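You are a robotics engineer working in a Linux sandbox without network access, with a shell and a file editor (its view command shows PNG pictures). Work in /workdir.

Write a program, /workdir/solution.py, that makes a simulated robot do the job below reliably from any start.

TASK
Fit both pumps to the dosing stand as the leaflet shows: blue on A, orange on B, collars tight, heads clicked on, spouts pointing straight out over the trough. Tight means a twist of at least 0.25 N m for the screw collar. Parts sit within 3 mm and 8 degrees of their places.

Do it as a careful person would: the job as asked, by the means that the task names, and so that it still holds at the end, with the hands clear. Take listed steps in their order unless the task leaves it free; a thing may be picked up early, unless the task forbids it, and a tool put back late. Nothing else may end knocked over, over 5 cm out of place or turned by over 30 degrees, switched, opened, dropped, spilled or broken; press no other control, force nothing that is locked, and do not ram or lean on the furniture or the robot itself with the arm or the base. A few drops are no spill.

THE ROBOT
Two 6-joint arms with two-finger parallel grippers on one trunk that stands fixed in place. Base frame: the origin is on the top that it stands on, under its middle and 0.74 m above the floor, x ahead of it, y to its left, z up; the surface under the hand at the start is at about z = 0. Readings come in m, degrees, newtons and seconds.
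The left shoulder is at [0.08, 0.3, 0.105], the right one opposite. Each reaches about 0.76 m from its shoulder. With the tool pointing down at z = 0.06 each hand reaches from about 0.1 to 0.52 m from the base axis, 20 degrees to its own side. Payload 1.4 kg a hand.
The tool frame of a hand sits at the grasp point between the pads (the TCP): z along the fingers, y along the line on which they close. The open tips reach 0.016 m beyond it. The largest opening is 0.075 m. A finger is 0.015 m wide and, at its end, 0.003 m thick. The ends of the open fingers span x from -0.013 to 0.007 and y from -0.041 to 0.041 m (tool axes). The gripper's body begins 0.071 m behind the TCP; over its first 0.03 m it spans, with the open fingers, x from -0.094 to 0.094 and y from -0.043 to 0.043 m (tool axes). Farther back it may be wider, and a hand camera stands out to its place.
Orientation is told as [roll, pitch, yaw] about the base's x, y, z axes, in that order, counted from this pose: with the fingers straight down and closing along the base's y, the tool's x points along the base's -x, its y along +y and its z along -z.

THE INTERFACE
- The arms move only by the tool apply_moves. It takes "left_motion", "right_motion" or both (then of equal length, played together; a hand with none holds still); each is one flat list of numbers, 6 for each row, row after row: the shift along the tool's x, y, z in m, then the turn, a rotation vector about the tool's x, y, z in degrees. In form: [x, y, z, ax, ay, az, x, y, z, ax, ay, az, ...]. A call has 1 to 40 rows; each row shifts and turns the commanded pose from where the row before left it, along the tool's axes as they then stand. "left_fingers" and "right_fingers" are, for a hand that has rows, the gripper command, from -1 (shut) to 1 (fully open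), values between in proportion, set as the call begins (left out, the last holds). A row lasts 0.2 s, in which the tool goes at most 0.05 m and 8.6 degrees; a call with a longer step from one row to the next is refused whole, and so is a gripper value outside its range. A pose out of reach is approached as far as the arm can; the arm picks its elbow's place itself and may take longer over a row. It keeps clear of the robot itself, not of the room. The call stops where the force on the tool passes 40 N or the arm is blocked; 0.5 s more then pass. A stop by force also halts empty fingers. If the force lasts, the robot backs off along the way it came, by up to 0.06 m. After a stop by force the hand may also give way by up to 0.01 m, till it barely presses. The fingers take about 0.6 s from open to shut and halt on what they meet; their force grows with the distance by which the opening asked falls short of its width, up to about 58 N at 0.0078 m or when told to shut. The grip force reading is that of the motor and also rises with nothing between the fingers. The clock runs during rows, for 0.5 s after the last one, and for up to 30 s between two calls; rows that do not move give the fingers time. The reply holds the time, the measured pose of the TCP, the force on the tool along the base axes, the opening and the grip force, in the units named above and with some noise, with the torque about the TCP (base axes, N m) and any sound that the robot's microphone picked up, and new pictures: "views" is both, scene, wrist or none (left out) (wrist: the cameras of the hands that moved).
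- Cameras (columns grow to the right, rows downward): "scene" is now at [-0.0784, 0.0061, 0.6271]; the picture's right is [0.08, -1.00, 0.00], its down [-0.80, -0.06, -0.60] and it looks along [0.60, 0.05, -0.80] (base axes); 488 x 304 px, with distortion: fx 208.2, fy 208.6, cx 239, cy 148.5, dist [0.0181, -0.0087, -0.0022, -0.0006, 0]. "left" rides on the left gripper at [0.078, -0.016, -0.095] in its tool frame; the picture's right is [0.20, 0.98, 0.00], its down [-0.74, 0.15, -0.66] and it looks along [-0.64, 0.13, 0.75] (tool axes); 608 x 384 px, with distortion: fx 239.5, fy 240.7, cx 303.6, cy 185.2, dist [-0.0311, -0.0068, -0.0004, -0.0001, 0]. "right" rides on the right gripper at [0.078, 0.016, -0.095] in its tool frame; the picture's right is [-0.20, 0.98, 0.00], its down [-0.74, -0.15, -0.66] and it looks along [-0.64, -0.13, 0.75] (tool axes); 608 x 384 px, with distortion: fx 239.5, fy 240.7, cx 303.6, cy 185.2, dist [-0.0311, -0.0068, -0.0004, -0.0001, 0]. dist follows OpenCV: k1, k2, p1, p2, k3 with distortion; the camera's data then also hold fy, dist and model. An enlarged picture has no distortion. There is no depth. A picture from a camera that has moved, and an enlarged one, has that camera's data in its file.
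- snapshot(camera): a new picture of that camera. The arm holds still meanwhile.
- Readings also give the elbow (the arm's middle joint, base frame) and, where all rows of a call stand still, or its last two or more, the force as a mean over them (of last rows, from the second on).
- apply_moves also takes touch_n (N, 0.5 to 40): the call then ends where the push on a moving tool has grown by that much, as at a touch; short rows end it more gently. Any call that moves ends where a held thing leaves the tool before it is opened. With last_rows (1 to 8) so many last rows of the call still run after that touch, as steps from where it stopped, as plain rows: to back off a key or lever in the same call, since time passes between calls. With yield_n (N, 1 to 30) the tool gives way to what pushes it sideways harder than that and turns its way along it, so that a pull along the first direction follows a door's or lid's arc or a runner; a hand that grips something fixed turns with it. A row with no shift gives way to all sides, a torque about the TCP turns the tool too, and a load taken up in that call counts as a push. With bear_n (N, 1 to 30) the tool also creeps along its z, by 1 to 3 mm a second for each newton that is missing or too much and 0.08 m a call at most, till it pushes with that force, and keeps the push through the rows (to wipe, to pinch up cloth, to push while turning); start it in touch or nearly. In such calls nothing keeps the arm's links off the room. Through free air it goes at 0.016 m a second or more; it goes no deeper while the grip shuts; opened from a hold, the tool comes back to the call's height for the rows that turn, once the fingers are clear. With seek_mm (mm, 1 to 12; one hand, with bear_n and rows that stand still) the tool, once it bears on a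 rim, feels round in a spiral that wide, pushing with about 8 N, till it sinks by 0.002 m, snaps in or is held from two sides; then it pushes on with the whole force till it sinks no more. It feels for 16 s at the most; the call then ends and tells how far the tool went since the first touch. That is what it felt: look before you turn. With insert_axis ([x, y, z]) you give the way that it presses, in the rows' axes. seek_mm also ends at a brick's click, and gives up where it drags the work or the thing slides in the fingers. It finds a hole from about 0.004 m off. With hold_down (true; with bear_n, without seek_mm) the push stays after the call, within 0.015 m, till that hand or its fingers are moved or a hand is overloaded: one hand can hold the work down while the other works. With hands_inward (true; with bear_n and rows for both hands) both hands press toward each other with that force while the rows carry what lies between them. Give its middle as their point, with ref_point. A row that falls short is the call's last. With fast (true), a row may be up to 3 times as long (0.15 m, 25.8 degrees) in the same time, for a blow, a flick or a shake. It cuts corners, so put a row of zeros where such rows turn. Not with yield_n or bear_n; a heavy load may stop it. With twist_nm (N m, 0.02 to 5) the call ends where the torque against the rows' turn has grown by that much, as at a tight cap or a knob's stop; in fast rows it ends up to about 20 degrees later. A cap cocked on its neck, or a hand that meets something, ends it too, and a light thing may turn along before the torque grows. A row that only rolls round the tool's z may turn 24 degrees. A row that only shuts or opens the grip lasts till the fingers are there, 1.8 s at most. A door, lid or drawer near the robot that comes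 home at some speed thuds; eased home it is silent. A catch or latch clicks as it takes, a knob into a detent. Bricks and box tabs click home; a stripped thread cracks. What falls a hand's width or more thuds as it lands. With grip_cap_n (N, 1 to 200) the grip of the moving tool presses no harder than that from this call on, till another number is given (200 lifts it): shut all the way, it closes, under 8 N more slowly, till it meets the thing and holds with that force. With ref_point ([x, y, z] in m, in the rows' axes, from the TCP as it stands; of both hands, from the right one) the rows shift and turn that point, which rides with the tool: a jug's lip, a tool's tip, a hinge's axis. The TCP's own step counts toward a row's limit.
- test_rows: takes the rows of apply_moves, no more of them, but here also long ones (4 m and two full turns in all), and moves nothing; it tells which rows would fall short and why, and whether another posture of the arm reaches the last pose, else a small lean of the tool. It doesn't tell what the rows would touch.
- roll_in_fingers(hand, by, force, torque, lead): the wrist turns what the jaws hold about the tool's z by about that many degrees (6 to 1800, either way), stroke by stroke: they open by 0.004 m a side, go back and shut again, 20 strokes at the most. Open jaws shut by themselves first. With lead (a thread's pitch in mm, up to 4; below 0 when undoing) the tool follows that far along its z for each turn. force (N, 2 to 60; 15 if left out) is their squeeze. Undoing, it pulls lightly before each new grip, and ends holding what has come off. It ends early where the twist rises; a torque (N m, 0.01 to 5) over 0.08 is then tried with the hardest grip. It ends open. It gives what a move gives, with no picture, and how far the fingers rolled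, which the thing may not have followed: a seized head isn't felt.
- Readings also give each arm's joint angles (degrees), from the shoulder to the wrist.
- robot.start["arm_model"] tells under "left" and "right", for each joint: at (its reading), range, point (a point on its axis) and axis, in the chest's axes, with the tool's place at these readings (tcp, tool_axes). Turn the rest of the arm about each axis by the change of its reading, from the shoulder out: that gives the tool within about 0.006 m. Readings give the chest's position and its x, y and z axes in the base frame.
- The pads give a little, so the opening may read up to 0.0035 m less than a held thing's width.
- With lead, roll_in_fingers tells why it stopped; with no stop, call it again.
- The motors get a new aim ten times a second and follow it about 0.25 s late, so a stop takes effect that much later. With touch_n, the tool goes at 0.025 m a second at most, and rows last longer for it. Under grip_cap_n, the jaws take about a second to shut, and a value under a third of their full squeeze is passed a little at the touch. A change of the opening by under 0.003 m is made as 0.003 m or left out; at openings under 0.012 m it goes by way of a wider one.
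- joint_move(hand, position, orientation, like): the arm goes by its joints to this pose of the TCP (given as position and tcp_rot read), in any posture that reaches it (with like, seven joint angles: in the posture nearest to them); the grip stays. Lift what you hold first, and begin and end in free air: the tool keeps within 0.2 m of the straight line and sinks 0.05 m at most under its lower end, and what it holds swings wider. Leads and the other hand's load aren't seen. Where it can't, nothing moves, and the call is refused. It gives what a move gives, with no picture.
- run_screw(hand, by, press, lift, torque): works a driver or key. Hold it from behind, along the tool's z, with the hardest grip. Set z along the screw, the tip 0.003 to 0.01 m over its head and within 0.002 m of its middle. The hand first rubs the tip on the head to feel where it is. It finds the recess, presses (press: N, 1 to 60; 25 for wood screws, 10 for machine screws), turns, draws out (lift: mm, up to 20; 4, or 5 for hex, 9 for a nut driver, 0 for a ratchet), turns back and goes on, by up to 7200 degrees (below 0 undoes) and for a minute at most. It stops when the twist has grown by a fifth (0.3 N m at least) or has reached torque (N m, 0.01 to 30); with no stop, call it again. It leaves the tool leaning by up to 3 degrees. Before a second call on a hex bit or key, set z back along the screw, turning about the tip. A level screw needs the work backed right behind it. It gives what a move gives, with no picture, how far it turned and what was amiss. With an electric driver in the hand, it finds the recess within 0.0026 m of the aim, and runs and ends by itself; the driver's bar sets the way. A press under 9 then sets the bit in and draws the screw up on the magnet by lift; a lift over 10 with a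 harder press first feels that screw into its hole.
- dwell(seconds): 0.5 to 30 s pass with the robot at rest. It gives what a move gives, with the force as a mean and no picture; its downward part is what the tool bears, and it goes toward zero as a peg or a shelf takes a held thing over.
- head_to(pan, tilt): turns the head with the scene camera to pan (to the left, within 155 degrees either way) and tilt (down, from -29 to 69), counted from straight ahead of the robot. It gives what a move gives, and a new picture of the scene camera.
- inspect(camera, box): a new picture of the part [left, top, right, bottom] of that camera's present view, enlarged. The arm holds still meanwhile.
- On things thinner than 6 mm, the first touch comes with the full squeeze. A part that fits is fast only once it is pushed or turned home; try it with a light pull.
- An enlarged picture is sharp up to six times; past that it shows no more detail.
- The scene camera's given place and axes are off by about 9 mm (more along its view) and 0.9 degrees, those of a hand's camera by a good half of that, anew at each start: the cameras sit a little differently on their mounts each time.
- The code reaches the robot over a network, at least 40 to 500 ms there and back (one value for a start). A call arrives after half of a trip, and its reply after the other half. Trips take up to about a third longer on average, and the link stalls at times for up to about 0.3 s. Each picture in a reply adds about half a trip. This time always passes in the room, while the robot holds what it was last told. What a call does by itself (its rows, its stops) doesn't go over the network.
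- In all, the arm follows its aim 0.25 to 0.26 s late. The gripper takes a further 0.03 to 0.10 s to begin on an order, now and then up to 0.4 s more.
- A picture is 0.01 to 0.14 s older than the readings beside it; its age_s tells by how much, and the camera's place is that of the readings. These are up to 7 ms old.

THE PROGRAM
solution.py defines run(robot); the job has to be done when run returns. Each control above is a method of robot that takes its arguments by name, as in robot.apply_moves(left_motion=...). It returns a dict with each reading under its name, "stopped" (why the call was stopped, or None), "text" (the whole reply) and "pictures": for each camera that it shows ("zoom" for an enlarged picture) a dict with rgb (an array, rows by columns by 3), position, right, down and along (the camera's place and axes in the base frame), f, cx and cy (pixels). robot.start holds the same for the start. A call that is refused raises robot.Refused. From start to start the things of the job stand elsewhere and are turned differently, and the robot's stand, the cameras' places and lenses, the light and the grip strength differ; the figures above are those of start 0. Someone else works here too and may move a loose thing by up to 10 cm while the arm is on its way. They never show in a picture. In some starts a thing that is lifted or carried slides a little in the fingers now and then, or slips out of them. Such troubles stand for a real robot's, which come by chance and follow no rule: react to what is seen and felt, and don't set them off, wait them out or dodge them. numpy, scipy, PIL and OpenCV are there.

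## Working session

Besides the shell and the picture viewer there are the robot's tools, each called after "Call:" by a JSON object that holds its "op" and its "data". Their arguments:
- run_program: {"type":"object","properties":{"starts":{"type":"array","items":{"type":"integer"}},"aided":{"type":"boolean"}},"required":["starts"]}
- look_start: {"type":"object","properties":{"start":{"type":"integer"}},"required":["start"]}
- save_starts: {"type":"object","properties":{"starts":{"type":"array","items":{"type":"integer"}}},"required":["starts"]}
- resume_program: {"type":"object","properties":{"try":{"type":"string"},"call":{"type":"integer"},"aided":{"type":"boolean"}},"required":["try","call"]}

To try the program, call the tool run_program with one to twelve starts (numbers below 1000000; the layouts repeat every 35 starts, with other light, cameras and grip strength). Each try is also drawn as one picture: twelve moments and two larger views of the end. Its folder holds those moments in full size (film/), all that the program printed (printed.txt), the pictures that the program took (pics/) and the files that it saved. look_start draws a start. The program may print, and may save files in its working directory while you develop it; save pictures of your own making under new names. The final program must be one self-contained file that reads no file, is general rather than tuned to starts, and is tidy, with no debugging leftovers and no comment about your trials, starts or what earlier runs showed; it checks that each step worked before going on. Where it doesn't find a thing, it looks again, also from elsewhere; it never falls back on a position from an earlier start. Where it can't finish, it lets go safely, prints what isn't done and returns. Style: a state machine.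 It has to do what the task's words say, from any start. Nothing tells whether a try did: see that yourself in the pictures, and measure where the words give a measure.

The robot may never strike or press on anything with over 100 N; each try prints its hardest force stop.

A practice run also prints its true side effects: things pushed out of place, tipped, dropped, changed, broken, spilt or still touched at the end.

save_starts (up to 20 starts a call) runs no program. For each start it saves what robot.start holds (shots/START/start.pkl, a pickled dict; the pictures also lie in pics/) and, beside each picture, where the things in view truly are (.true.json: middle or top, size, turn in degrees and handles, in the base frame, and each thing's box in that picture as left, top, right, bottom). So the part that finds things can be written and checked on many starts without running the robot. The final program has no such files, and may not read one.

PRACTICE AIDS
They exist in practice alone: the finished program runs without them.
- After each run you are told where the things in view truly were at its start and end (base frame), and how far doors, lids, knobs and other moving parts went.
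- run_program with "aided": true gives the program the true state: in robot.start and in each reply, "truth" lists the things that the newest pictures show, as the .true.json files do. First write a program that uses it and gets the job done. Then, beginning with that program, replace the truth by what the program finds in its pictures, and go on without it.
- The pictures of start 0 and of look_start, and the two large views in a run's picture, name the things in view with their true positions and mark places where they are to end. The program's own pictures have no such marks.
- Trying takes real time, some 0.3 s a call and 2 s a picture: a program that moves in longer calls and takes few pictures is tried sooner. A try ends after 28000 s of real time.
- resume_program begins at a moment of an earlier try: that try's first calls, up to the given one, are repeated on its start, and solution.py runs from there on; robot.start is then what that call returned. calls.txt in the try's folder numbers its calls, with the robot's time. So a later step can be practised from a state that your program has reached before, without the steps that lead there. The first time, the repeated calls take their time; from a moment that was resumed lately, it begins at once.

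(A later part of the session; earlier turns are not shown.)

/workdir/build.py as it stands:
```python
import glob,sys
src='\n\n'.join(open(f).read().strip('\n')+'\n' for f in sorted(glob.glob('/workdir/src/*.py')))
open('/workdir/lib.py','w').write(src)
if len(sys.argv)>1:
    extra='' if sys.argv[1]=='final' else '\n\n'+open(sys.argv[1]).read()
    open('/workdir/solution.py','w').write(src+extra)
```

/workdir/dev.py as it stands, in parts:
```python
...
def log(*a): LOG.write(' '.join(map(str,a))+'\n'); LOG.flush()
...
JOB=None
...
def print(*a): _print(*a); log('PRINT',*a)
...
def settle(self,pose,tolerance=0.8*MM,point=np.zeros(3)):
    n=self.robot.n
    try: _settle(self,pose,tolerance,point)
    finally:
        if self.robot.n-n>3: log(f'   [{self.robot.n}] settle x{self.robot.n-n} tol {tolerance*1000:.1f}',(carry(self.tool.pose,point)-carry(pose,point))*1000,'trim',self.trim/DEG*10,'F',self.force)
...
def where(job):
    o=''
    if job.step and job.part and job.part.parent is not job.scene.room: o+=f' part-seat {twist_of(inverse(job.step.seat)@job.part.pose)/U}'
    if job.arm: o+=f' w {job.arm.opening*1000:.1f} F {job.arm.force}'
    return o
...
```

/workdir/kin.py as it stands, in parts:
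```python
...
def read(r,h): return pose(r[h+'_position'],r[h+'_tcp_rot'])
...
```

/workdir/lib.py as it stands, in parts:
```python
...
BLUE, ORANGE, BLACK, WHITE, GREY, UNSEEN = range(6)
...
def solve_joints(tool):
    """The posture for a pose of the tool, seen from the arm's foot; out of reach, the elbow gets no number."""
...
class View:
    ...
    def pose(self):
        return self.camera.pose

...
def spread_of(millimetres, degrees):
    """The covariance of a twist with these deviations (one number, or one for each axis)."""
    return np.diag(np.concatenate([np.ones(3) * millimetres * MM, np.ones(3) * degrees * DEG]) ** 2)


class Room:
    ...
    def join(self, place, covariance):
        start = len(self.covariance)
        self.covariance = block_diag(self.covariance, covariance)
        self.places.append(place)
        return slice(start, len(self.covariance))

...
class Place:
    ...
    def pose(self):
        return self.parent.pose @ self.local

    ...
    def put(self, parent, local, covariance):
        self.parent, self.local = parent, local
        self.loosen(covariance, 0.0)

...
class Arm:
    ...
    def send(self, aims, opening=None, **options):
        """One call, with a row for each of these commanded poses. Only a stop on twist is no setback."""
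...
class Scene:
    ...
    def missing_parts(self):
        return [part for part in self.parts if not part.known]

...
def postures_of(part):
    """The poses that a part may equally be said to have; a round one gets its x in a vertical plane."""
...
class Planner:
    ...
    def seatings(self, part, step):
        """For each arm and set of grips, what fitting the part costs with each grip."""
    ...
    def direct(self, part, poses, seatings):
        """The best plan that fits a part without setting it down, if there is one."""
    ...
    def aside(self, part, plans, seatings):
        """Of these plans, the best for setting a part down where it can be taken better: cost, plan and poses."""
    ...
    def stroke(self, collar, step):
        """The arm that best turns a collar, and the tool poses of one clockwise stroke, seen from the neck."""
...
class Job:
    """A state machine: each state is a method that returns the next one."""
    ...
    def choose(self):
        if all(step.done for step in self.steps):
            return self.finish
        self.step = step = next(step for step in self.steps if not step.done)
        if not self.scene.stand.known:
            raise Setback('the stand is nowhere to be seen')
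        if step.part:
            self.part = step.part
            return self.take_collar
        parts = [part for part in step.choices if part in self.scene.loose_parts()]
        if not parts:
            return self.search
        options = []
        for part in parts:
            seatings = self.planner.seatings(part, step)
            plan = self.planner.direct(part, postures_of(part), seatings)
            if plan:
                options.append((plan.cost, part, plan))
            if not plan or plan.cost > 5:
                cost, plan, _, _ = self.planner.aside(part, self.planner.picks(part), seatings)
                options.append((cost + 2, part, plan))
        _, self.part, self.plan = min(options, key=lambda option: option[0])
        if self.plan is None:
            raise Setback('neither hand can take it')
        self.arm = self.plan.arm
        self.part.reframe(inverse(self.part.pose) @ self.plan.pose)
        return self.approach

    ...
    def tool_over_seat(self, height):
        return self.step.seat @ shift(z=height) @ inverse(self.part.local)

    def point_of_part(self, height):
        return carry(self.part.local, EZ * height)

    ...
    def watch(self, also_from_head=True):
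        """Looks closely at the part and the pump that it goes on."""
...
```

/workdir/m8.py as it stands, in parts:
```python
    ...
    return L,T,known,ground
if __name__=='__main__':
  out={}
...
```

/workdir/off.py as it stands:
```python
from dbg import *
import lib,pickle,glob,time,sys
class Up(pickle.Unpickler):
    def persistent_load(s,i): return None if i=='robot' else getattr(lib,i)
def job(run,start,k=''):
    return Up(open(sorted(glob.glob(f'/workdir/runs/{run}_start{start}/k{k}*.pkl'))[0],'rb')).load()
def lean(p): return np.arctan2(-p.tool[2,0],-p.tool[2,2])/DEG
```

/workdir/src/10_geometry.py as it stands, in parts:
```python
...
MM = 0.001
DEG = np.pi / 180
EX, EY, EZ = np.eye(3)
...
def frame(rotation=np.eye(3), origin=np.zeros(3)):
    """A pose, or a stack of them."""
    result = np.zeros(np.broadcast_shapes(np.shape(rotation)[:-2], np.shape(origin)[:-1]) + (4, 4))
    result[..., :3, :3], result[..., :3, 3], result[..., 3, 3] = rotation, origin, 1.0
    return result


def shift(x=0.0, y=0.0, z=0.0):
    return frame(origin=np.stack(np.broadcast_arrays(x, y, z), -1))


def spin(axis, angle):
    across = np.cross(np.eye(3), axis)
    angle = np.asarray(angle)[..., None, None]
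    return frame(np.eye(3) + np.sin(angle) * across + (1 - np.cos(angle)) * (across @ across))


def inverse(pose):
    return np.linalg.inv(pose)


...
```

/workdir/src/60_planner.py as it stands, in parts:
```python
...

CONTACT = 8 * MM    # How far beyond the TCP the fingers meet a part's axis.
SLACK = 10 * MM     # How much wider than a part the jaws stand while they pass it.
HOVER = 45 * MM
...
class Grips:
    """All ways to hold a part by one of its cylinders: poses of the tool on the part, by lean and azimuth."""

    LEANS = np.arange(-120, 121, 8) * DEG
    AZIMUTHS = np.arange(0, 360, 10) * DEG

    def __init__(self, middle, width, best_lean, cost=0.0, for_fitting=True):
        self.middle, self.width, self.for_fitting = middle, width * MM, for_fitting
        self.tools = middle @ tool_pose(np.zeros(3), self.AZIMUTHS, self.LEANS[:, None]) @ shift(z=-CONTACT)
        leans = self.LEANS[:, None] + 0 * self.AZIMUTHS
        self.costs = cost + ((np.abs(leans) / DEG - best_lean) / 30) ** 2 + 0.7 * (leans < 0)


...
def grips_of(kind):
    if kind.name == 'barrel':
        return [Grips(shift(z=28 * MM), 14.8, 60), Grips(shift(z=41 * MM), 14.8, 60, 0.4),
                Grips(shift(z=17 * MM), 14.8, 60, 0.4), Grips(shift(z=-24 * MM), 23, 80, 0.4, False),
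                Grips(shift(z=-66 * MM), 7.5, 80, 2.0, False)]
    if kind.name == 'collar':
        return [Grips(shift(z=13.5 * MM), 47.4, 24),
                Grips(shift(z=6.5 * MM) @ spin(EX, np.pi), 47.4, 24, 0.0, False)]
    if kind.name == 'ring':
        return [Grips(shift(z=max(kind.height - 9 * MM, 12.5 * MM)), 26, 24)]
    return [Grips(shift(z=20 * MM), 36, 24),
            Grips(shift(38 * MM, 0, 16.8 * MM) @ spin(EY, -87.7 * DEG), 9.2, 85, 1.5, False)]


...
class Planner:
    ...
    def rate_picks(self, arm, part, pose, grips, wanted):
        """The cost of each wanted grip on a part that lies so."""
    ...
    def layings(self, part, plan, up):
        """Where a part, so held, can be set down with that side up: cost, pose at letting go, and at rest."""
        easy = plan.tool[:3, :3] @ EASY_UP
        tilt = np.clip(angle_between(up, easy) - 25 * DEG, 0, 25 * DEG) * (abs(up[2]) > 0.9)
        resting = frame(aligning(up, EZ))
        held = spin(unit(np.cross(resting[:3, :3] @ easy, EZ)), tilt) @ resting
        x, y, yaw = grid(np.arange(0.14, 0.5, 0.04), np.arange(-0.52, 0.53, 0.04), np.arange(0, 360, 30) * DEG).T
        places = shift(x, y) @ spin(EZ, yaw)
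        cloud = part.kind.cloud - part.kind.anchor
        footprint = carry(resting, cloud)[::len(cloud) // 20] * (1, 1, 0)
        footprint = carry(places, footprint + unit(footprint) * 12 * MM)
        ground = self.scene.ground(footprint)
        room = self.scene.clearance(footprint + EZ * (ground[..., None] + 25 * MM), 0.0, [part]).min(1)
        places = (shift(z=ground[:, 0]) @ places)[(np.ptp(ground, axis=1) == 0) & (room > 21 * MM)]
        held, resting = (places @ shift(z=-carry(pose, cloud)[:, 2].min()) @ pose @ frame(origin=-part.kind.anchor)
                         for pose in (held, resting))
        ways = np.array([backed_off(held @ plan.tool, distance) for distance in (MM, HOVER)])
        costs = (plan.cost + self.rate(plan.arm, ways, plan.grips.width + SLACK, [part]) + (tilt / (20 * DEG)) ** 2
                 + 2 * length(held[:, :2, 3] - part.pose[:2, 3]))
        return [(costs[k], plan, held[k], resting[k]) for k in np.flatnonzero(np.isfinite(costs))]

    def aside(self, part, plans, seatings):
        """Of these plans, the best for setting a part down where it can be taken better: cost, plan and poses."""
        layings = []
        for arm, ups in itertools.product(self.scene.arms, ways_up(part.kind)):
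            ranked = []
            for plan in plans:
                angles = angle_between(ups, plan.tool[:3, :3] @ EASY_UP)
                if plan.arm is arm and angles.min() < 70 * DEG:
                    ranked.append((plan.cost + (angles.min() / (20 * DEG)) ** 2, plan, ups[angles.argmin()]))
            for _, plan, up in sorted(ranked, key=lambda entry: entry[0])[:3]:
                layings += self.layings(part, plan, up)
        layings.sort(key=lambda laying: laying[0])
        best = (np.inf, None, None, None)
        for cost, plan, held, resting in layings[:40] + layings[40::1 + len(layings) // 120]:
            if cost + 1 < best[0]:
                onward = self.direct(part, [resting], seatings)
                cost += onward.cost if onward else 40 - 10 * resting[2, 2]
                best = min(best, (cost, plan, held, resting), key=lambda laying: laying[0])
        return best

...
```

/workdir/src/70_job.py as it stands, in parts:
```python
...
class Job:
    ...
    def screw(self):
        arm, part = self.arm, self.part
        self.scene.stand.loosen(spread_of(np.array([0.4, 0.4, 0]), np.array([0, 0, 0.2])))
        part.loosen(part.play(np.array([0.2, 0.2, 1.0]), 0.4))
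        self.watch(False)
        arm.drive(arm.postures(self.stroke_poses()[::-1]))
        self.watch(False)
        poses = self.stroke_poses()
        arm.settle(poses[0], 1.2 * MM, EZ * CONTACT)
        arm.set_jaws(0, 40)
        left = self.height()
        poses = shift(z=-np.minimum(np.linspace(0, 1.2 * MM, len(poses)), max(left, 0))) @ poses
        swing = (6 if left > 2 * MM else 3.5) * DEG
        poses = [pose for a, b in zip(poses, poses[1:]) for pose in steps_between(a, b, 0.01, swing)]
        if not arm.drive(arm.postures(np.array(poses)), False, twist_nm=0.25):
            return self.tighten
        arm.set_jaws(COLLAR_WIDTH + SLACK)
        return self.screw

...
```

Call:
{"op": "run_program", "data": {"starts": [1,3,5,9,15,18,0], "aided": true}}

```text
start 1: the program ran to its end; ended at 72 s after 27 calls; force stops 0; side effects: none; picture: runs/017_start1/film.png
truly, at the start (base frame, m): dosing stand middle [0.233, 0.037, 0.057], turned 0.0 degrees; blue pump barrel middle [0.288, 0.245, 0.022], turned 100.0 degrees; blue stroke ring middle [0.271, -0.185, 0.014], turned 48.0 degrees; orange pump barrel middle [0.339, -0.217, 0.022], turned -130.0 degrees; orange stroke ring middle [0.276, 0.327, 0.022], turned -133.0 degrees; screw collar middle [0.207, 0.198, 0.018], turned -47.0 degrees; blue pump head middle [0.386, 0.321, 0.022], turned 175.0 degrees; screw collar middle [0.217, -0.149, 0.018], turned 88.0 degrees; orange pump head middle [0.247, -0.338, 0.017], turned -10.0 degrees; first pump parts board middle [0.29, 0.275, 0.055], turned -90.0 degrees; second pump parts board middle [0.29, -0.216, 0.055], turned -91.0 degrees; pump leaflet middle [0.574, 0.032, 0.133], turned -76.0 degrees
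truly, at the end (base frame, m): dosing stand middle [0.233, 0.037, 0.057], turned 0.0 degrees; blue pump barrel middle [0.288, 0.245, 0.022], turned 100.0 degrees; blue stroke ring middle [0.271, -0.185, 0.014], turned 48.0 degrees; orange pump barrel middle [0.339, -0.217, 0.022], turned -130.0 degrees; orange stroke ring middle [0.276, 0.327, 0.022], turned -133.0 degrees; screw collar middle [0.207, 0.198, 0.018], turned -47.0 degrees; blue pump head middle [0.386, 0.321, 0.022], turned 175.0 degrees; screw collar middle [0.217, -0.149, 0.018], turned 88.0 degrees; orange pump head middle [0.247, -0.338, 0.017], turned -10.0 degrees; first pump parts board middle [0.29, 0.275, 0.055], turned -90.0 degrees; pump leaflet middle [0.574, 0.032, 0.133], turned -76.0 degrees; second pump parts board middle [0.29, -0.216, 0.055], turned -91.0 degrees

start 3: the program ran to its end; ended at 81 s after 27 calls; force stops 0; side effects: none; picture: runs/017_start3/film.png
truly, at the start (base frame, m): dosing stand middle [0.309, 0.039, 0.057], turned -9.0 degrees; blue pump barrel middle [0.267, 0.242, 0.022], turned 163.0 degrees; blue stroke ring middle [0.359, -0.209, 0.014], turned 176.0 degrees; orange pump barrel middle [0.235, -0.305, 0.019], turned -77.0 degrees; orange stroke ring middle [0.27, 0.359, 0.022], turned 98.0 degrees; screw collar middle [0.331, 0.225, 0.018], turned 179.0 degrees; blue pump head middle [0.436, 0.257, 0.022], turned -172.0 degrees; screw collar middle [0.253, -0.169, 0.018], turned 116.0 degrees; orange pump head middle [0.396, -0.29, 0.022], turned -126.0 degrees; first pump parts board middle [0.342, 0.282, 0.055], turned -89.0 degrees; second pump parts board middle [0.34, -0.215, 0.055], turned -90.0 degrees; pump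 leaflet middle [0.587, 0.087, 0.133], turned -89.0 degrees
truly, at the end (base frame, m): dosing stand middle [0.309, 0.039, 0.057], turned -9.0 degrees; blue pump barrel middle [0.267, 0.242, 0.022], turned 163.0 degrees; blue stroke ring middle [0.359, -0.209, 0.014], turned 176.0 degrees; orange pump barrel middle [0.235, -0.305, 0.019], turned -77.0 degrees; orange stroke ring middle [0.27, 0.359, 0.022], turned 98.0 degrees; screw collar middle [0.331, 0.225, 0.018], turned 179.0 degrees; blue pump head middle [0.436, 0.257, 0.022], turned -172.0 degrees; screw collar middle [0.253, -0.169, 0.018], turned 116.0 degrees; orange pump head middle [0.396, -0.29, 0.022], turned -126.0 degrees; first pump parts board middle [0.342, 0.282, 0.055], turned -89.0 degrees; second pump parts board middle [0.34, -0.215, 0.055], turned -90.0 degrees; pump leaflet middle [0.587, 0.087, 0.133], turned -89.0 degrees

start 5: the program ran to its end; ended at 70 s after 27 calls; force stops 0; side effects: none; picture: runs/017_start5/film.png
truly, at the start (base frame, m): dosing stand middle [0.289, -0.048, 0.057], turned -179.0 degrees; blue pump barrel middle [0.181, 0.114, 0.02], turned 121.0 degrees; blue stroke ring middle [0.227, -0.323, 0.014], turned 84.0 degrees; orange pump barrel middle [0.316, -0.301, 0.022], turned 113.0 degrees; orange stroke ring middle [0.306, 0.167, 0.022], turned -54.0 degrees; screw collar middle [0.278, 0.081, 0.018], turned -21.0 degrees; blue pump head middle [0.235, 0.294, 0.016], turned 141.0 degrees; screw collar middle [0.248, -0.218, 0.018], turned 41.0 degrees; orange pump head middle [0.334, -0.428, 0.012], turned -36.0 degrees; second pump parts board middle [0.298, -0.303, 0.055], turned -89.0 degrees; first pump parts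 board middle [0.29, 0.175, 0.055], turned -90.0 degrees; pump leaflet middle [0.558, -0.112, 0.133], turned -89.0 degrees
truly, at the end (base frame, m): dosing stand middle [0.289, -0.048, 0.057], turned -179.0 degrees; blue pump barrel middle [0.181, 0.114, 0.02], turned 121.0 degrees; blue stroke ring middle [0.227, -0.323, 0.014], turned 84.0 degrees; orange pump barrel middle [0.316, -0.301, 0.022], turned 113.0 degrees; orange stroke ring middle [0.306, 0.167, 0.022], turned -54.0 degrees; screw collar middle [0.278, 0.081, 0.018], turned -21.0 degrees; blue pump head middle [0.235, 0.294, 0.016], turned 141.0 degrees; screw collar middle [0.248, -0.218, 0.018], turned 41.0 degrees; orange pump head middle [0.334, -0.428, 0.012], turned -36.0 degrees; first pump parts board middle [0.29, 0.175, 0.055], turned -90.0 degrees; pump leaflet middle [0.558, -0.112, 0.133], turned -89.0 degrees; second pump parts board middle [0.298, -0.303, 0.055], turned -89.0 degrees

start 9: the program ran to its end; ended at 75 s after 27 calls; force stops 0; side effects: none; picture: runs/017_start9/film.png
truly, at the start (base frame, m): dosing stand middle [0.319, -0.065, 0.057], turned 28.0 degrees; blue pump barrel middle [0.418, 0.125, 0.09], turned -61.0 degrees; blue stroke ring middle [0.25, -0.403, 0.013], turned -63.0 degrees; orange pump barrel middle [0.379, -0.295, 0.022], turned 33.0 degrees; orange stroke ring middle [0.317, 0.22, 0.022], turned 38.0 degrees; screw collar middle [0.29, 0.13, 0.018], turned -90.0 degrees; blue pump head middle [0.398, 0.213, 0.022], turned -23.0 degrees; screw collar middle [0.254, -0.266, 0.018], turned -89.0 degrees; orange pump head middle [0.354, -0.436, 0.016], turned 19.0 degrees; second pump parts board middle [0.347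, -0.313, 0.055], turned -95.0 degrees; first pump parts board middle [0.34, 0.175, 0.055], turned -90.0 degrees; pump leaflet middle [0.619, -0.035, 0.133], turned -93.0 degrees
truly, at the end (base frame, m): dosing stand middle [0.319, -0.065, 0.057], turned 28.0 degrees; blue pump barrel middle [0.418, 0.125, 0.09], turned -61.0 degrees; blue stroke ring middle [0.25, -0.403, 0.013], turned -63.0 degrees; orange pump barrel middle [0.379, -0.295, 0.022], turned 33.0 degrees; orange stroke ring middle [0.317, 0.22, 0.022], turned 38.0 degrees; screw collar middle [0.29, 0.13, 0.018], turned -90.0 degrees; blue pump head middle [0.398, 0.213, 0.022], turned -23.0 degrees; screw collar middle [0.254, -0.266, 0.018], turned -89.0 degrees; orange pump head middle [0.354, -0.436, 0.016], turned 19.0 degrees; first pump parts board middle [0.34, 0.175, 0.055], turned -90.0 degrees; pump leaflet middle [0.619, -0.035, 0.133], turned -93.0 degrees; second pump parts board middle [0.347, -0.313, 0.055], turned -95.0 degrees

start 15: the program ran to its end; ended at 69 s after 27 calls; force stops 0; side effects: none; picture: runs/017_start15/film.png
truly, at the start (base frame, m): dosing stand middle [0.278, -0.031, 0.057], turned -162.0 degrees; blue pump barrel middle [0.427, 0.166, 0.022], turned -15.0 degrees; blue stroke ring middle [0.245, -0.362, 0.014], turned -76.0 degrees; orange pump barrel middle [0.419, -0.236, 0.022], turned 0.0 degrees; orange stroke ring middle [0.361, 0.35, 0.013], turned -170.0 degrees; screw collar middle [0.275, 0.141, 0.018], turned 95.0 degrees; blue pump head middle [0.294, 0.281, 0.022], turned -176.0 degrees; screw collar middle [0.231, -0.295, 0.018], turned 122.0 degrees; orange pump head middle [0.386, -0.395, 0.012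], turned 36.0 degrees; second pump parts board middle [0.325, -0.27, 0.055], turned -86.0 degrees; first pump parts board middle [0.33, 0.225, 0.055], turned -84.0 degrees; pump leaflet middle [0.618, 0.034, 0.133], turned -97.0 degrees
truly, at the end (base frame, m): dosing stand middle [0.278, -0.031, 0.057], turned -162.0 degrees; blue pump barrel middle [0.427, 0.166, 0.022], turned -15.0 degrees; blue stroke ring middle [0.245, -0.362, 0.014], turned -76.0 degrees; orange pump barrel middle [0.419, -0.236, 0.022], turned 0.0 degrees; orange stroke ring middle [0.361, 0.35, 0.013], turned -170.0 degrees; screw collar middle [0.275, 0.141, 0.018], turned 95.0 degrees; blue pump head middle [0.294, 0.281, 0.022], turned -176.0 degrees; screw collar middle [0.231, -0.295, 0.018], turned 122.0 degrees; orange pump head middle [0.386, -0.395, 0.012], turned 36.0 degrees; first pump parts board middle [0.33, 0.225, 0.055], turned -84.0 degrees; second pump parts board middle [0.325, -0.27, 0.055], turned -86.0 degrees

start 18: the program ran to its end; ended at 69 s after 27 calls; force stops 0; side effects: none; picture: runs/017_start18/film.png
truly, at the start (base frame, m): dosing stand middle [0.294, -0.146, 0.057], turned -161.0 degrees; blue pump barrel middle [0.362, 0.055, 0.022], turned -126.0 degrees; blue stroke ring middle [0.315, -0.404, 0.014], turned 151.0 degrees; orange pump barrel middle [0.24, -0.466, 0.02], turned 172.0 degrees; orange stroke ring middle [0.28, 0.2, 0.022], turned -93.0 degrees; screw collar middle [0.432, 0.048, 0.018], turned 82.0 degrees; blue pump head middle [0.231, 0.076, 0.022], turned -53.0 degrees; screw collar middle [0.323, -0.341, 0.018], turned 8.0 degrees; orange pump head middle [0.43, -0.435, 0.025], turned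 -84.0 degrees; second pump parts board middle [0.34, -0.365, 0.055], turned -90.0 degrees; first pump parts board middle [0.34, 0.125, 0.055], turned -90.0 degrees; pump leaflet middle [0.601, -0.2, 0.133], turned -88.0 degrees
truly, at the end (base frame, m): dosing stand middle [0.294, -0.146, 0.057], turned -161.0 degrees; blue pump barrel middle [0.362, 0.055, 0.022], turned -126.0 degrees; blue stroke ring middle [0.315, -0.404, 0.014], turned 151.0 degrees; orange pump barrel middle [0.24, -0.466, 0.02], turned 172.0 degrees; orange stroke ring middle [0.28, 0.2, 0.022], turned -93.0 degrees; screw collar middle [0.432, 0.048, 0.018], turned 82.0 degrees; blue pump head middle [0.231, 0.076, 0.022], turned -53.0 degrees; screw collar middle [0.323, -0.341, 0.018], turned 8.0 degrees; orange pump head middle [0.43, -0.435, 0.025], turned -84.0 degrees; first pump parts board middle [0.34, 0.125, 0.055], turned -90.0 degrees

start 0: the program ran to its end; ended at 74 s after 27 calls; force stops 0; side effects: none; picture: runs/017_start0/film.png
truly, at the start (base frame, m): dosing stand middle [0.237, -0.02, 0.057], turned 2.0 degrees; blue pump barrel middle [0.485, 0.128, 0.014], turned -41.0 degrees; blue stroke ring middle [0.278, -0.339, 0.014], turned 139.0 degrees; orange pump barrel middle [0.409, -0.241, 0.022], turned 143.0 degrees; orange stroke ring middle [0.355, 0.351, 0.013], turned 5.0 degrees; screw collar middle [0.336, 0.135, 0.018], turned -13.0 degrees; blue pump head middle [0.223, 0.206, 0.017], turned -137.0 degrees; screw collar middle [0.26, -0.163, 0.016], turned 165.0 degrees; orange pump head middle [0.373, -0.311, 0.022], turned -89.0 degrees; second pump parts board middle [0.34, -0.265, 0.055], turned -90.0 degrees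; first pump parts board middle [0.34, 0.225, 0.055], turned -90.0 degrees; pump leaflet middle [0.6, -0.085, 0.133], turned -86.0 degrees
truly, at the end (base frame, m): dosing stand middle [0.237, -0.02, 0.057], turned 2.0 degrees; blue pump barrel middle [0.485, 0.128, 0.014], turned -41.0 degrees; blue stroke ring middle [0.278, -0.339, 0.014], turned 139.0 degrees; orange pump barrel middle [0.409, -0.241, 0.022], turned 143.0 degrees; orange stroke ring middle [0.355, 0.351, 0.013], turned 5.0 degrees; screw collar middle [0.336, 0.135, 0.018], turned -13.0 degrees; blue pump head middle [0.223, 0.206, 0.017], turned -137.0 degrees; screw collar middle [0.26, -0.163, 0.016], turned 165.0 degrees; orange pump head middle [0.373, -0.311, 0.022], turned -89.0 degrees; first pump parts board middle [0.34, 0.225, 0.055], turned -90.0 degrees; pump leaflet middle [0.6, -0.085, 0.133], turned -86.0 degrees; second pump parts board middle [0.34, -0.265, 0.055], turned -90.0 degrees
```

```bash
cd /workdir; grep -h "MISS\|PRINT\|retraced" runs/017_*/log.txt | cut -c1-150; nproc; cat > x2.py <<'E'
from off import *
from multiprocessing import Pool
def f(s):
    j=job(sys.argv[1],s); out=[f'== {s} missing {[p.name for p in j.scene.missing_parts()]}']
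    for step in j.steps:
        t=time.process_time()
        try: st=j.choose().__name__
        except Setback as e: st=str(e)
        if st=='approach':
            p=j.plan; se=j.planner.seatings(j.part,step); d=j.planner.direct(j.part,postures_of(j.part),se)
            o=f'{j.part.name}: {p.arm.name[0]} {p.cost:.1f} z{p.grips.middle[2,3]*1000:.0f} l{lean(p):.0f}'
            if not d or d.cost!=p.cost:
                c,_,h,r=j.planner.aside(j.part,[p],se); o+=f' ASIDE {c:.1f} up{r[2,2]:.1f} (direct {d.cost if d else -1:.1f})'
            out.append(o+f' {time.process_time()-t:.0f}s')
        else: out.append(f'{step}: {st}'); j.part=[c for c in step.choices if c.parent is j.scene.room][0]
        j.part.put(step.base,step.local,spread_of(1,1)); j.part.known=True; step.done=True
        if step.name=='collar':
            try: a,tools=j.planner.stroke(j.part,step); out[-1]+=f' stroke {a.name[0]}{len(tools)-1}'
            except Setback: out[-1]+=' NO STROKE'
    return ' | '.join(out)
if __name__=='__main__':
    for o in Pool(7).map(f,[int(a) for a in sys.argv[2:]]): print(o)
E
export OMP_NUM_THREADS=1 OPENBLAS_NUM_THREADS=1; time python3 x2.py 017 0 1 3 5 9 15 18
```

```text
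2multiprocessing.pool.RemoteTraceback: 
"""
Traceback (most recent call last):
  File "/workdir/x2.py", line 13, in f
    c,_,h,r=j.planner.aside(j.part,[p],se); o+=f' ASIDE {c:.1f} up{r[2,2]:.1f} (direct {d.cost if d else -1:.1f})'
                                                                   ~^^^^^
TypeError: 'NoneType' object is not subscriptable
"""

The above exception was the direct cause of the following exception:

Traceback (most recent call last):
  File "/workdir/x2.py", line 22, in <module>
    for o in Pool(7).map(f,[int(a) for a in sys.argv[2:]]): print(o)
             ~~~~~~~~~~~^^^^^^^^^^^^^^^^^^^^^^^^^^^^^^^^^^
TypeError: 'NoneType' object is not subscriptable

real	0m15.150s
user	0m26.487s
sys	0m2.509s
```

```bash
cd /workdir; sed -i 's/if not d or d.cost!=p.cost:/if not d or abs(d.cost-p.cost)>1e-3:/' x2.py; sed -i 's/Pool(7)/Pool(2)/; s/up{r\[2,2\]:.1f}/up{r[2,2] if r is not None else 9:.1f}/' x2.py; export OMP_NUM_THREADS=1 OPENBLAS_NUM_THREADS=1; time python3 x2.py 017 0 1 3 5 9 15 18
```

```text
== 0 missing [] | blue barrel: l 1.0 z28 l72 1s | orange barrel: r 0.6 z28 l72 1s | collar: r 0.2 z14 l32 0s stroke l10 | collar: l 0.4 z14 l40 0s stroke l9 | blue ring: r 0.0 z12 l24 0s | orange ring: l 1.9 z17 l64 0s | blue head: l 2.9 z20 l-24 0s | orange head: r 0.1 z20 l24 0s
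== 1 missing [] | blue barrel: l 3.4 z-24 l120 ASIDE 4.7 up0.1 (direct -1.0) 1s | orange barrel: r 0.3 z28 l64 1s | collar: r 0.2 z14 l32 0s stroke l11 | collar: l 0.2 z14 l32 0s stroke r9 | blue ring: r 0.2 z12 l32 0s | orange ring: l 0.0 z17 l24 0s | blue head: l 1.1 z20 l24 0s | orange head: r 0.4 z20 l24 0s
== 3 missing [] | blue barrel: l 0.1 z28 l64 1s | orange barrel: r 1.6 z-24 l-88 ASIDE 2.1 up0.1 (direct -1.0) 2s | collar: l 0.1 z14 l32 0s stroke l11 | collar: r 0.5 z14 l32 0s stroke r8 | blue ring: r 1.1 z12 l40 0s | orange ring: l 0.1 z17 l32 0s | blue head: l 2.8 z20 l16 ASIDE 3.5 up1.0 (direct -1.0) 1s | orange head: r 0.6 z20 l32 0s
== 5 missing [] | blue barrel: l 0.5 z28 l64 1s | orange barrel: r 3.3 z-24 l120 ASIDE 4.2 up0.1 (direct -1.0) 1s | collar: r 0.2 z14 l32 0s stroke r7 | collar: r 0.3 z14 l32 0s stroke r13 | blue ring: r 0.3 z12 l24 0s | orange ring: l 0.4 z17 l40 0s | blue head: l 1.2 z20 l32 0s | the head of the orange pump: neither hand can take it
== 9 missing [] | blue barrel: l 0.2 z28 l64 1s | orange barrel: r 0.6 z28 l72 0s | collar: r 0.1 z14 l32 0s stroke r12 | collar: l 0.3 z14 l32 0s stroke l10 | blue ring: r 2.4 z12 l56 0s | orange ring: l 0.2 z17 l24 0s | blue head: l 0.3 z20 l24 0s | orange head: r 0.6 z20 l32 0s
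== 15 missing [] | blue barrel: l 0.8 z28 l80 1s | orange barrel: r 0.1 z28 l64 1s | collar: r 0.2 z14 l32 0s stroke l9 | collar: l 0.2 z14 l32 0s stroke r11 | blue ring: r 0.2 z12 l24 0s | orange ring: l 5.6 z17 l88 1s | blue head: l 0.4 z20 l32 0s | orange head: r 6.1 z17 l-3 ASIDE 45.0 up0.1 (direct -1.0) 2s
== 18 missing [] | blue barrel: r 0.9 z28 l72 0s | orange barrel: r 0.3 z28 l56 0s | collar: r 0.1 z14 l32 0s stroke l9 | collar: r 2.1 z14 l40 0s stroke r9 | blue ring: r 0.0 z12 l24 0s | orange ring: r 1.0 z17 l24 0s | blue head: r 0.4 z20 l32 0s | orange head: r 0.1 z20 l24 ASIDE 0.7 up1.0 (direct -1.0) 1s
real	0m13.778s
user	0m24.443s
sys	0m2.014s
```

```bash
cd /workdir; python3 - <<'E'
p='src/60_planner.py'; s=open(p).read()
s=s.replace("LEANS = np.arange(-120, 121, 8) * DEG","LEANS = np.arange(-176, 177, 8) * DEG")
s=s.replace("self.costs = cost + ((np.abs(leans) / DEG - best_lean) / 30) ** 2 + 0.7 * (leans < 0)","self.costs = cost + np.minimum(((np.abs(leans) / DEG - best_lean) / 36) ** 2, 3) + 0.7 * (leans < 0)")
s=s.replace("""        return [Grips(shift(z=13.5 * MM), 47.4, 24),
                Grips(shift(z=6.5 * MM) @ spin(EX, np.pi), 47.4, 24, 0.0, False)]""","""        return [Grips(shift(z=13.5 * MM), 47.4, 24), Grips(shift(z=7 * MM), 47.4, 24, 0.0, False)]""")
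s=s.replace("""    return [Grips(shift(z=20 * MM), 36, 24),
            Grips(shift(38 * MM, 0, 16.8 * MM) @ spin(EY, -87.7 * DEG), 9.2, 85, 1.5, False)]""","""    return [Grips(shift(z=20 * MM), 36, 24), Grips(shift(z=7 * MM), 29.5, 70, 1.5),
            Grips(shift(z=4 * MM), 29.5, 70, 2.0)]""")
open(p,'w').write(s)
E
python3 build.py; export OMP_NUM_THREADS=1 OPENBLAS_NUM_THREADS=1; time python3 x2.py 017 0 5 15 3
```

```text
== 0 missing [] | blue barrel: l 0.9 z28 l80 1s | orange barrel: r 0.5 z28 l80 1s | collar: r 0.1 z14 l32 0s stroke l10 | collar: l 0.3 z14 l40 0s stroke l9 | blue ring: r 0.0 z12 l24 0s | orange ring: l 1.3 z17 l64 0s | blue head: l 2.9 z20 l-24 1s | orange head: r 0.1 z20 l24 1s
== 5 missing [] | blue barrel: l 0.5 z28 l64 1s | orange barrel: r 2.2 z-24 l128 ASIDE 2.9 up0.1 (direct -1.0) 2s | collar: r 0.1 z14 l32 0s stroke r7 | collar: r 0.2 z14 l32 0s stroke r13 | blue ring: r 0.3 z12 l24 0s | orange ring: l 0.3 z17 l40 0s | blue head: l 1.2 z20 l32 1s | orange head: r 3.0 z4 l-80 ASIDE 41.9 up0.1 (direct -1.0) 5s
== 15 missing [] | blue barrel: l 0.7 z28 l80 1s | orange barrel: r 0.1 z28 l64 1s | collar: r 0.2 z14 l32 0s stroke l9 | collar: l 0.2 z14 l32 0s stroke r11 | blue ring: r 0.2 z12 l24 0s | orange ring: l 4.0 z17 l88 0s | blue head: l 0.4 z20 l32 1s | orange head: r 2.9 z4 l-72 ASIDE 41.8 up0.1 (direct -1.0) 7s
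== 3 missing [] | blue barrel: l 0.1 z28 l64 1s | orange barrel: r 1.6 z-24 l-88 ASIDE 2.7 up0.1 (direct -1.0) 2s | collar: l 0.1 z14 l32 0s stroke l11 | collar: r 0.5 z14 l32 0s stroke r8 | blue ring: r 1.0 z12 l40 0s | orange ring: l 0.1 z17 l32 0s | blue head: l 2.8 z20 l16 ASIDE 3.5 up1.0 (direct -1.0) 1s | orange head: r 0.6 z20 l32 1s
real	0m15.805s
user	0m27.557s
sys	0m1.259s
```

```bash
cd /workdir; python3 - <<'E'
p='src/60_planner.py'; s=open(p).read()
s=s.replace("CONTACT = 8 * MM    # How far beyond the TCP the fingers meet a part's axis.\nSLACK = 10 * MM     #","PAD = np.array([-3, 0, 8]) * MM    # The point of the tool that a part's axis is to pass through.\nSLACK = 10 * MM                    #")
s=s.replace("@ shift(z=-CONTACT)","@ frame(origin=-PAD)")
s=s.replace("""Grips(shift(z=7 * MM), 29.5, 70, 1.5),
            Grips(shift(z=4 * MM), 29.5, 70, 2.0)]""","""Grips(shift(z=27 * MM), 36, 50, 1.5),
            Grips(shift(z=6 * MM), 29.5, 70, 1.5), Grips(shift(z=1 * MM), 29.5, 70, 2.0)]""")
s=s.replace("angles.min() < 70 * DEG","angles.min() < 85 * DEG").replace("- 25 * DEG, 0, 25 * DEG)","- 25 * DEG, 0, 30 * DEG)")
open(p,'w').write(s)
p='src/70_job.py'; s=open(p).read()
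s=s.replace("EZ * CONTACT","PAD")
open(p,'w').write(s)
E
python3 build.py; export OMP_NUM_THREADS=1 OPENBLAS_NUM_THREADS=1; time python3 x2.py 017 0 5 15 3; cat > x1.py <<'E'
from off import *
j=job('017',5)
step=j.steps[7]; part=step.choices[0]; print(part.pose[:3,:3]*10,part.pose[:3,3]*1000)
step.base.put(j.scene.stand,j.steps[1].local,spread_of(1,1))
for arm,g,c in j.planner.seatings(part,step):
    pk=j.planner.rate_picks(arm,part,part.pose,g,np.ones(c.shape,bool))
    print(arm.name,g.middle[2,3])
    for i,l in enumerate(g.LEANS):
        row=''.join(' sp#'[int(np.isfinite(a))+2*int(np.isfinite(b))] for a,b in zip(c[i],pk[i]))
        if 'p' in row or '#' in row: print('%4.0f|'%(l/DEG)+row+'|')
E
python3 x1.py
```

```text
== 0 missing [] | blue barrel: l 0.9 z28 l80 1s | orange barrel: r 0.5 z28 l80 1s | collar: r 0.2 z14 l32 0s stroke l10 | collar: r 1.8 z14 l32 0s stroke l9 | blue ring: r 0.3 z12 l16 0s | orange ring: l 1.3 z17 l64 0s | blue head: l 2.3 z20 l-24 1s | orange head: r 0.0 z20 l24 1s
== 5 missing [] | blue barrel: l 0.5 z28 l64 1s | orange barrel: r 2.3 z-24 l128 ASIDE 2.9 up0.1 (direct -1.0) 2s | collar: r 0.4 z14 l32 0s stroke r7 | collar: l 0.8 z14 l24 0s stroke r13 | blue ring: r 1.1 z12 l-32 0s | orange ring: l 0.3 z17 l40 0s | blue head: l 1.5 z20 l32 1s | orange head: r 2.8 z1 l88 ASIDE 41.7 up0.1 (direct -1.0) 7s
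== 15 missing [] | blue barrel: l 0.7 z28 l80 1s | orange barrel: r 0.1 z28 l64 1s | collar: r 0.5 z14 l24 0s stroke l10 | collar: l 0.5 z14 l32 0s stroke r11 | blue ring: r 0.4 z12 l24 0s | orange ring: l 2.4 z17 l56 0s | blue head: l 0.4 z20 l32 1s | orange head: r 2.9 z1 l80 1s
== 3 missing [] | blue barrel: l 0.1 z28 l64 1s | orange barrel: r 1.7 z-24 l-88 ASIDE 2.2 up0.1 (direct -1.0) 2s | collar: r 0.7 z14 l24 0s stroke l11 | collar: l 1.0 z14 l32 0s stroke r8 | blue ring: r 2.2 z12 l-32 0s | orange ring: l 0.1 z17 l32 0s | blue head: l 6.8 z27 l8 ASIDE 7.4 up1.0 (direct -1.0) 2s | orange head: r 0.5 z20 l32 1s
[[-9.87  1.59  0.13]
 [-0.33 -1.2  -9.92]
 [-1.57 -9.8   1.24]] [ 346.13 -428.84   12.41]
left 0.02
left 0.027
left 0.006
left 0.001
right 0.02
right 0.027
right 0.006
right 0.001
-104|                          p         |
 -96|                          p         |
 -88|                          pp        |
 -80|                   s      pp        |
 -72|          s        ss     p         |
  80|ss      p                   ssssssss|
  88|s       p                   ssssssss|
  96|        p                           |
 104|        p                           |
real	0m15.571s
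user	0m26.610s
sys	0m1.174s
```

```bash
cd /workdir; python3 - <<'E'
p='src/60_planner.py'; s=open(p).read()
s=s.replace("[Grips(shift(z=13.5 * MM), 47.4, 24), Grips(shift(z=7 * MM), 47.4, 24, 0.0, False)]","[Grips(shift(z=15 * MM), 47.4, 24), Grips(shift(z=6 * MM), 47.4, 24, 0.0, False)]")
s=s.replace("max(kind.height - 9 * MM, 12.5 * MM)","max(kind.height - 8 * MM, 13.8 * MM)")
open(p,'w').write(s)
E
cat > p1.py <<'E'
JOB.steps=[s for s in JOB.steps if s.name in('barrel','head') and s.paint==ORANGE]; JOB.step=JOB.steps[0]
def fit_head(self):
    arm,point=self.arm,self.point_of_part(0)
    arm.settle(self.tool_over_seat(14*MM),2*MM,point); self.watch()
    arm.settle(self.tool_over_seat(11.5*MM),0.5*MM,point); log('over',where(self))
    return self.press
def press(self):
    arm=self.arm
    for k in range(22):
        r=arm.send([shift(z=-1*MM)@arm.aim,shift(z=-2*MM)@arm.aim])
        log('down',2*k+2,where(self),'lag',(arm.reading[:3,3]-arm.aim[:3,3])*1000,'dq',(arm.joints-solve_joints(inverse(arm.mounting)@arm.aim))/DEG*10)
        if k%2: self.watch(False)
        if 'click' in r['text'] or r['stopped']: break
    self.watch(); log('end',where(self))
    return None
Job.fit_head=fit_head; Job.press=press
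E
echo '{"keep":["choose","press"],"patch":"p1.py","stop":"recover"}' > cfg.json; python3 build.py dev.py
```

```text
(no output)
```

Call:
{"op": "run_program", "data": {"starts": [1,9], "aided": true}}

```text
start 1: the program ran to its end; ended at 171 s after 115 calls; force stops 0; side effects: dp head b is still touched; picture: runs/018_start1/film.png
truly, at the start (base frame, m): dosing stand middle [0.233, 0.037, 0.057], turned 0.0 degrees; blue pump barrel middle [0.288, 0.245, 0.022], turned 100.0 degrees; blue stroke ring middle [0.271, -0.185, 0.014], turned 48.0 degrees; orange pump barrel middle [0.339, -0.217, 0.022], turned -130.0 degrees; orange stroke ring middle [0.276, 0.327, 0.022], turned -133.0 degrees; screw collar middle [0.207, 0.198, 0.018], turned -47.0 degrees; blue pump head middle [0.386, 0.321, 0.022], turned 175.0 degrees; screw collar middle [0.217, -0.149, 0.018], turned 88.0 degrees; orange pump head middle [0.247, -0.338, 0.017], turned -10.0 degrees; first pump parts board middle [0.29, 0.275, 0.055], turned -90.0 degrees; second pump parts board middle [0.29, -0.216, 0.055], turned -91.0 degrees; pump leaflet middle [0.574, 0.032, 0.133], turned -76.0 degrees
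truly, at the end (base frame, m): dosing stand middle [0.233, 0.037, 0.057], turned 0.0 degrees; blue pump barrel middle [0.288, 0.245, 0.022], turned 100.0 degrees; blue stroke ring middle [0.271, -0.185, 0.014], turned 48.0 degrees; orange pump barrel middle [0.297, 0.067, 0.096], turned -171.0 degrees; orange stroke ring middle [0.276, 0.327, 0.022], turned -133.0 degrees; screw collar middle [0.207, 0.198, 0.018], turned -47.0 degrees; blue pump head middle [0.386, 0.321, 0.022], turned 175.0 degrees; screw collar middle [0.217, -0.148, 0.018], turned 88.0 degrees; orange pump head middle [0.3, 0.044, 0.181], turned 2.0 degrees; first pump parts board middle [0.29, 0.275, 0.055], turned -90.0 degrees; pump leaflet middle [0.574, 0.032, 0.133], turned -76.0 degrees; second pump parts board middle [0.29, -0.216, 0.055], turned -91.0 degrees

start 9: the program ran to its end; ended at 188 s after 121 calls; force stops 0; side effects: dp head b is still touched; picture: runs/018_start9/film.png
truly, at the start (base frame, m): dosing stand middle [0.319, -0.065, 0.057], turned 28.0 degrees; blue pump barrel middle [0.418, 0.125, 0.09], turned -61.0 degrees; blue stroke ring middle [0.25, -0.403, 0.013], turned -63.0 degrees; orange pump barrel middle [0.379, -0.295, 0.022], turned 33.0 degrees; orange stroke ring middle [0.317, 0.22, 0.022], turned 38.0 degrees; screw collar middle [0.29, 0.13, 0.018], turned -90.0 degrees; blue pump head middle [0.398, 0.213, 0.022], turned -23.0 degrees; screw collar middle [0.254, -0.266, 0.018], turned -89.0 degrees; orange pump head middle [0.354, -0.436, 0.016], turned 19.0 degrees; second pump parts board middle [0.347, -0.313, 0.055], turned -95.0 degrees; first pump parts board middle [0.34, 0.175, 0.055], turned -90.0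 degrees; pump leaflet middle [0.619, -0.035, 0.133], turned -93.0 degrees
truly, at the end (base frame, m): dosing stand middle [0.319, -0.065, 0.057], turned 28.0 degrees; blue pump barrel middle [0.418, 0.125, 0.09], turned -61.0 degrees; blue stroke ring middle [0.25, -0.403, 0.013], turned -64.0 degrees; orange pump barrel middle [0.361, -0.009, 0.096], turned 143.0 degrees; orange stroke ring middle [0.317, 0.22, 0.022], turned 38.0 degrees; screw collar middle [0.29, 0.13, 0.018], turned -90.0 degrees; blue pump head middle [0.398, 0.213, 0.022], turned -23.0 degrees; screw collar middle [0.254, -0.266, 0.018], turned -89.0 degrees; orange pump head middle [0.377, -0.028, 0.184], turned 29.0 degrees; first pump parts board middle [0.34, 0.175, 0.055], turned -90.0 degrees; pump leaflet middle [0.619, -0.035, 0.133], turned -93.0 degrees; second pump parts board middle [0.347, -0.312, 0.055], turned -95.0 degrees
```

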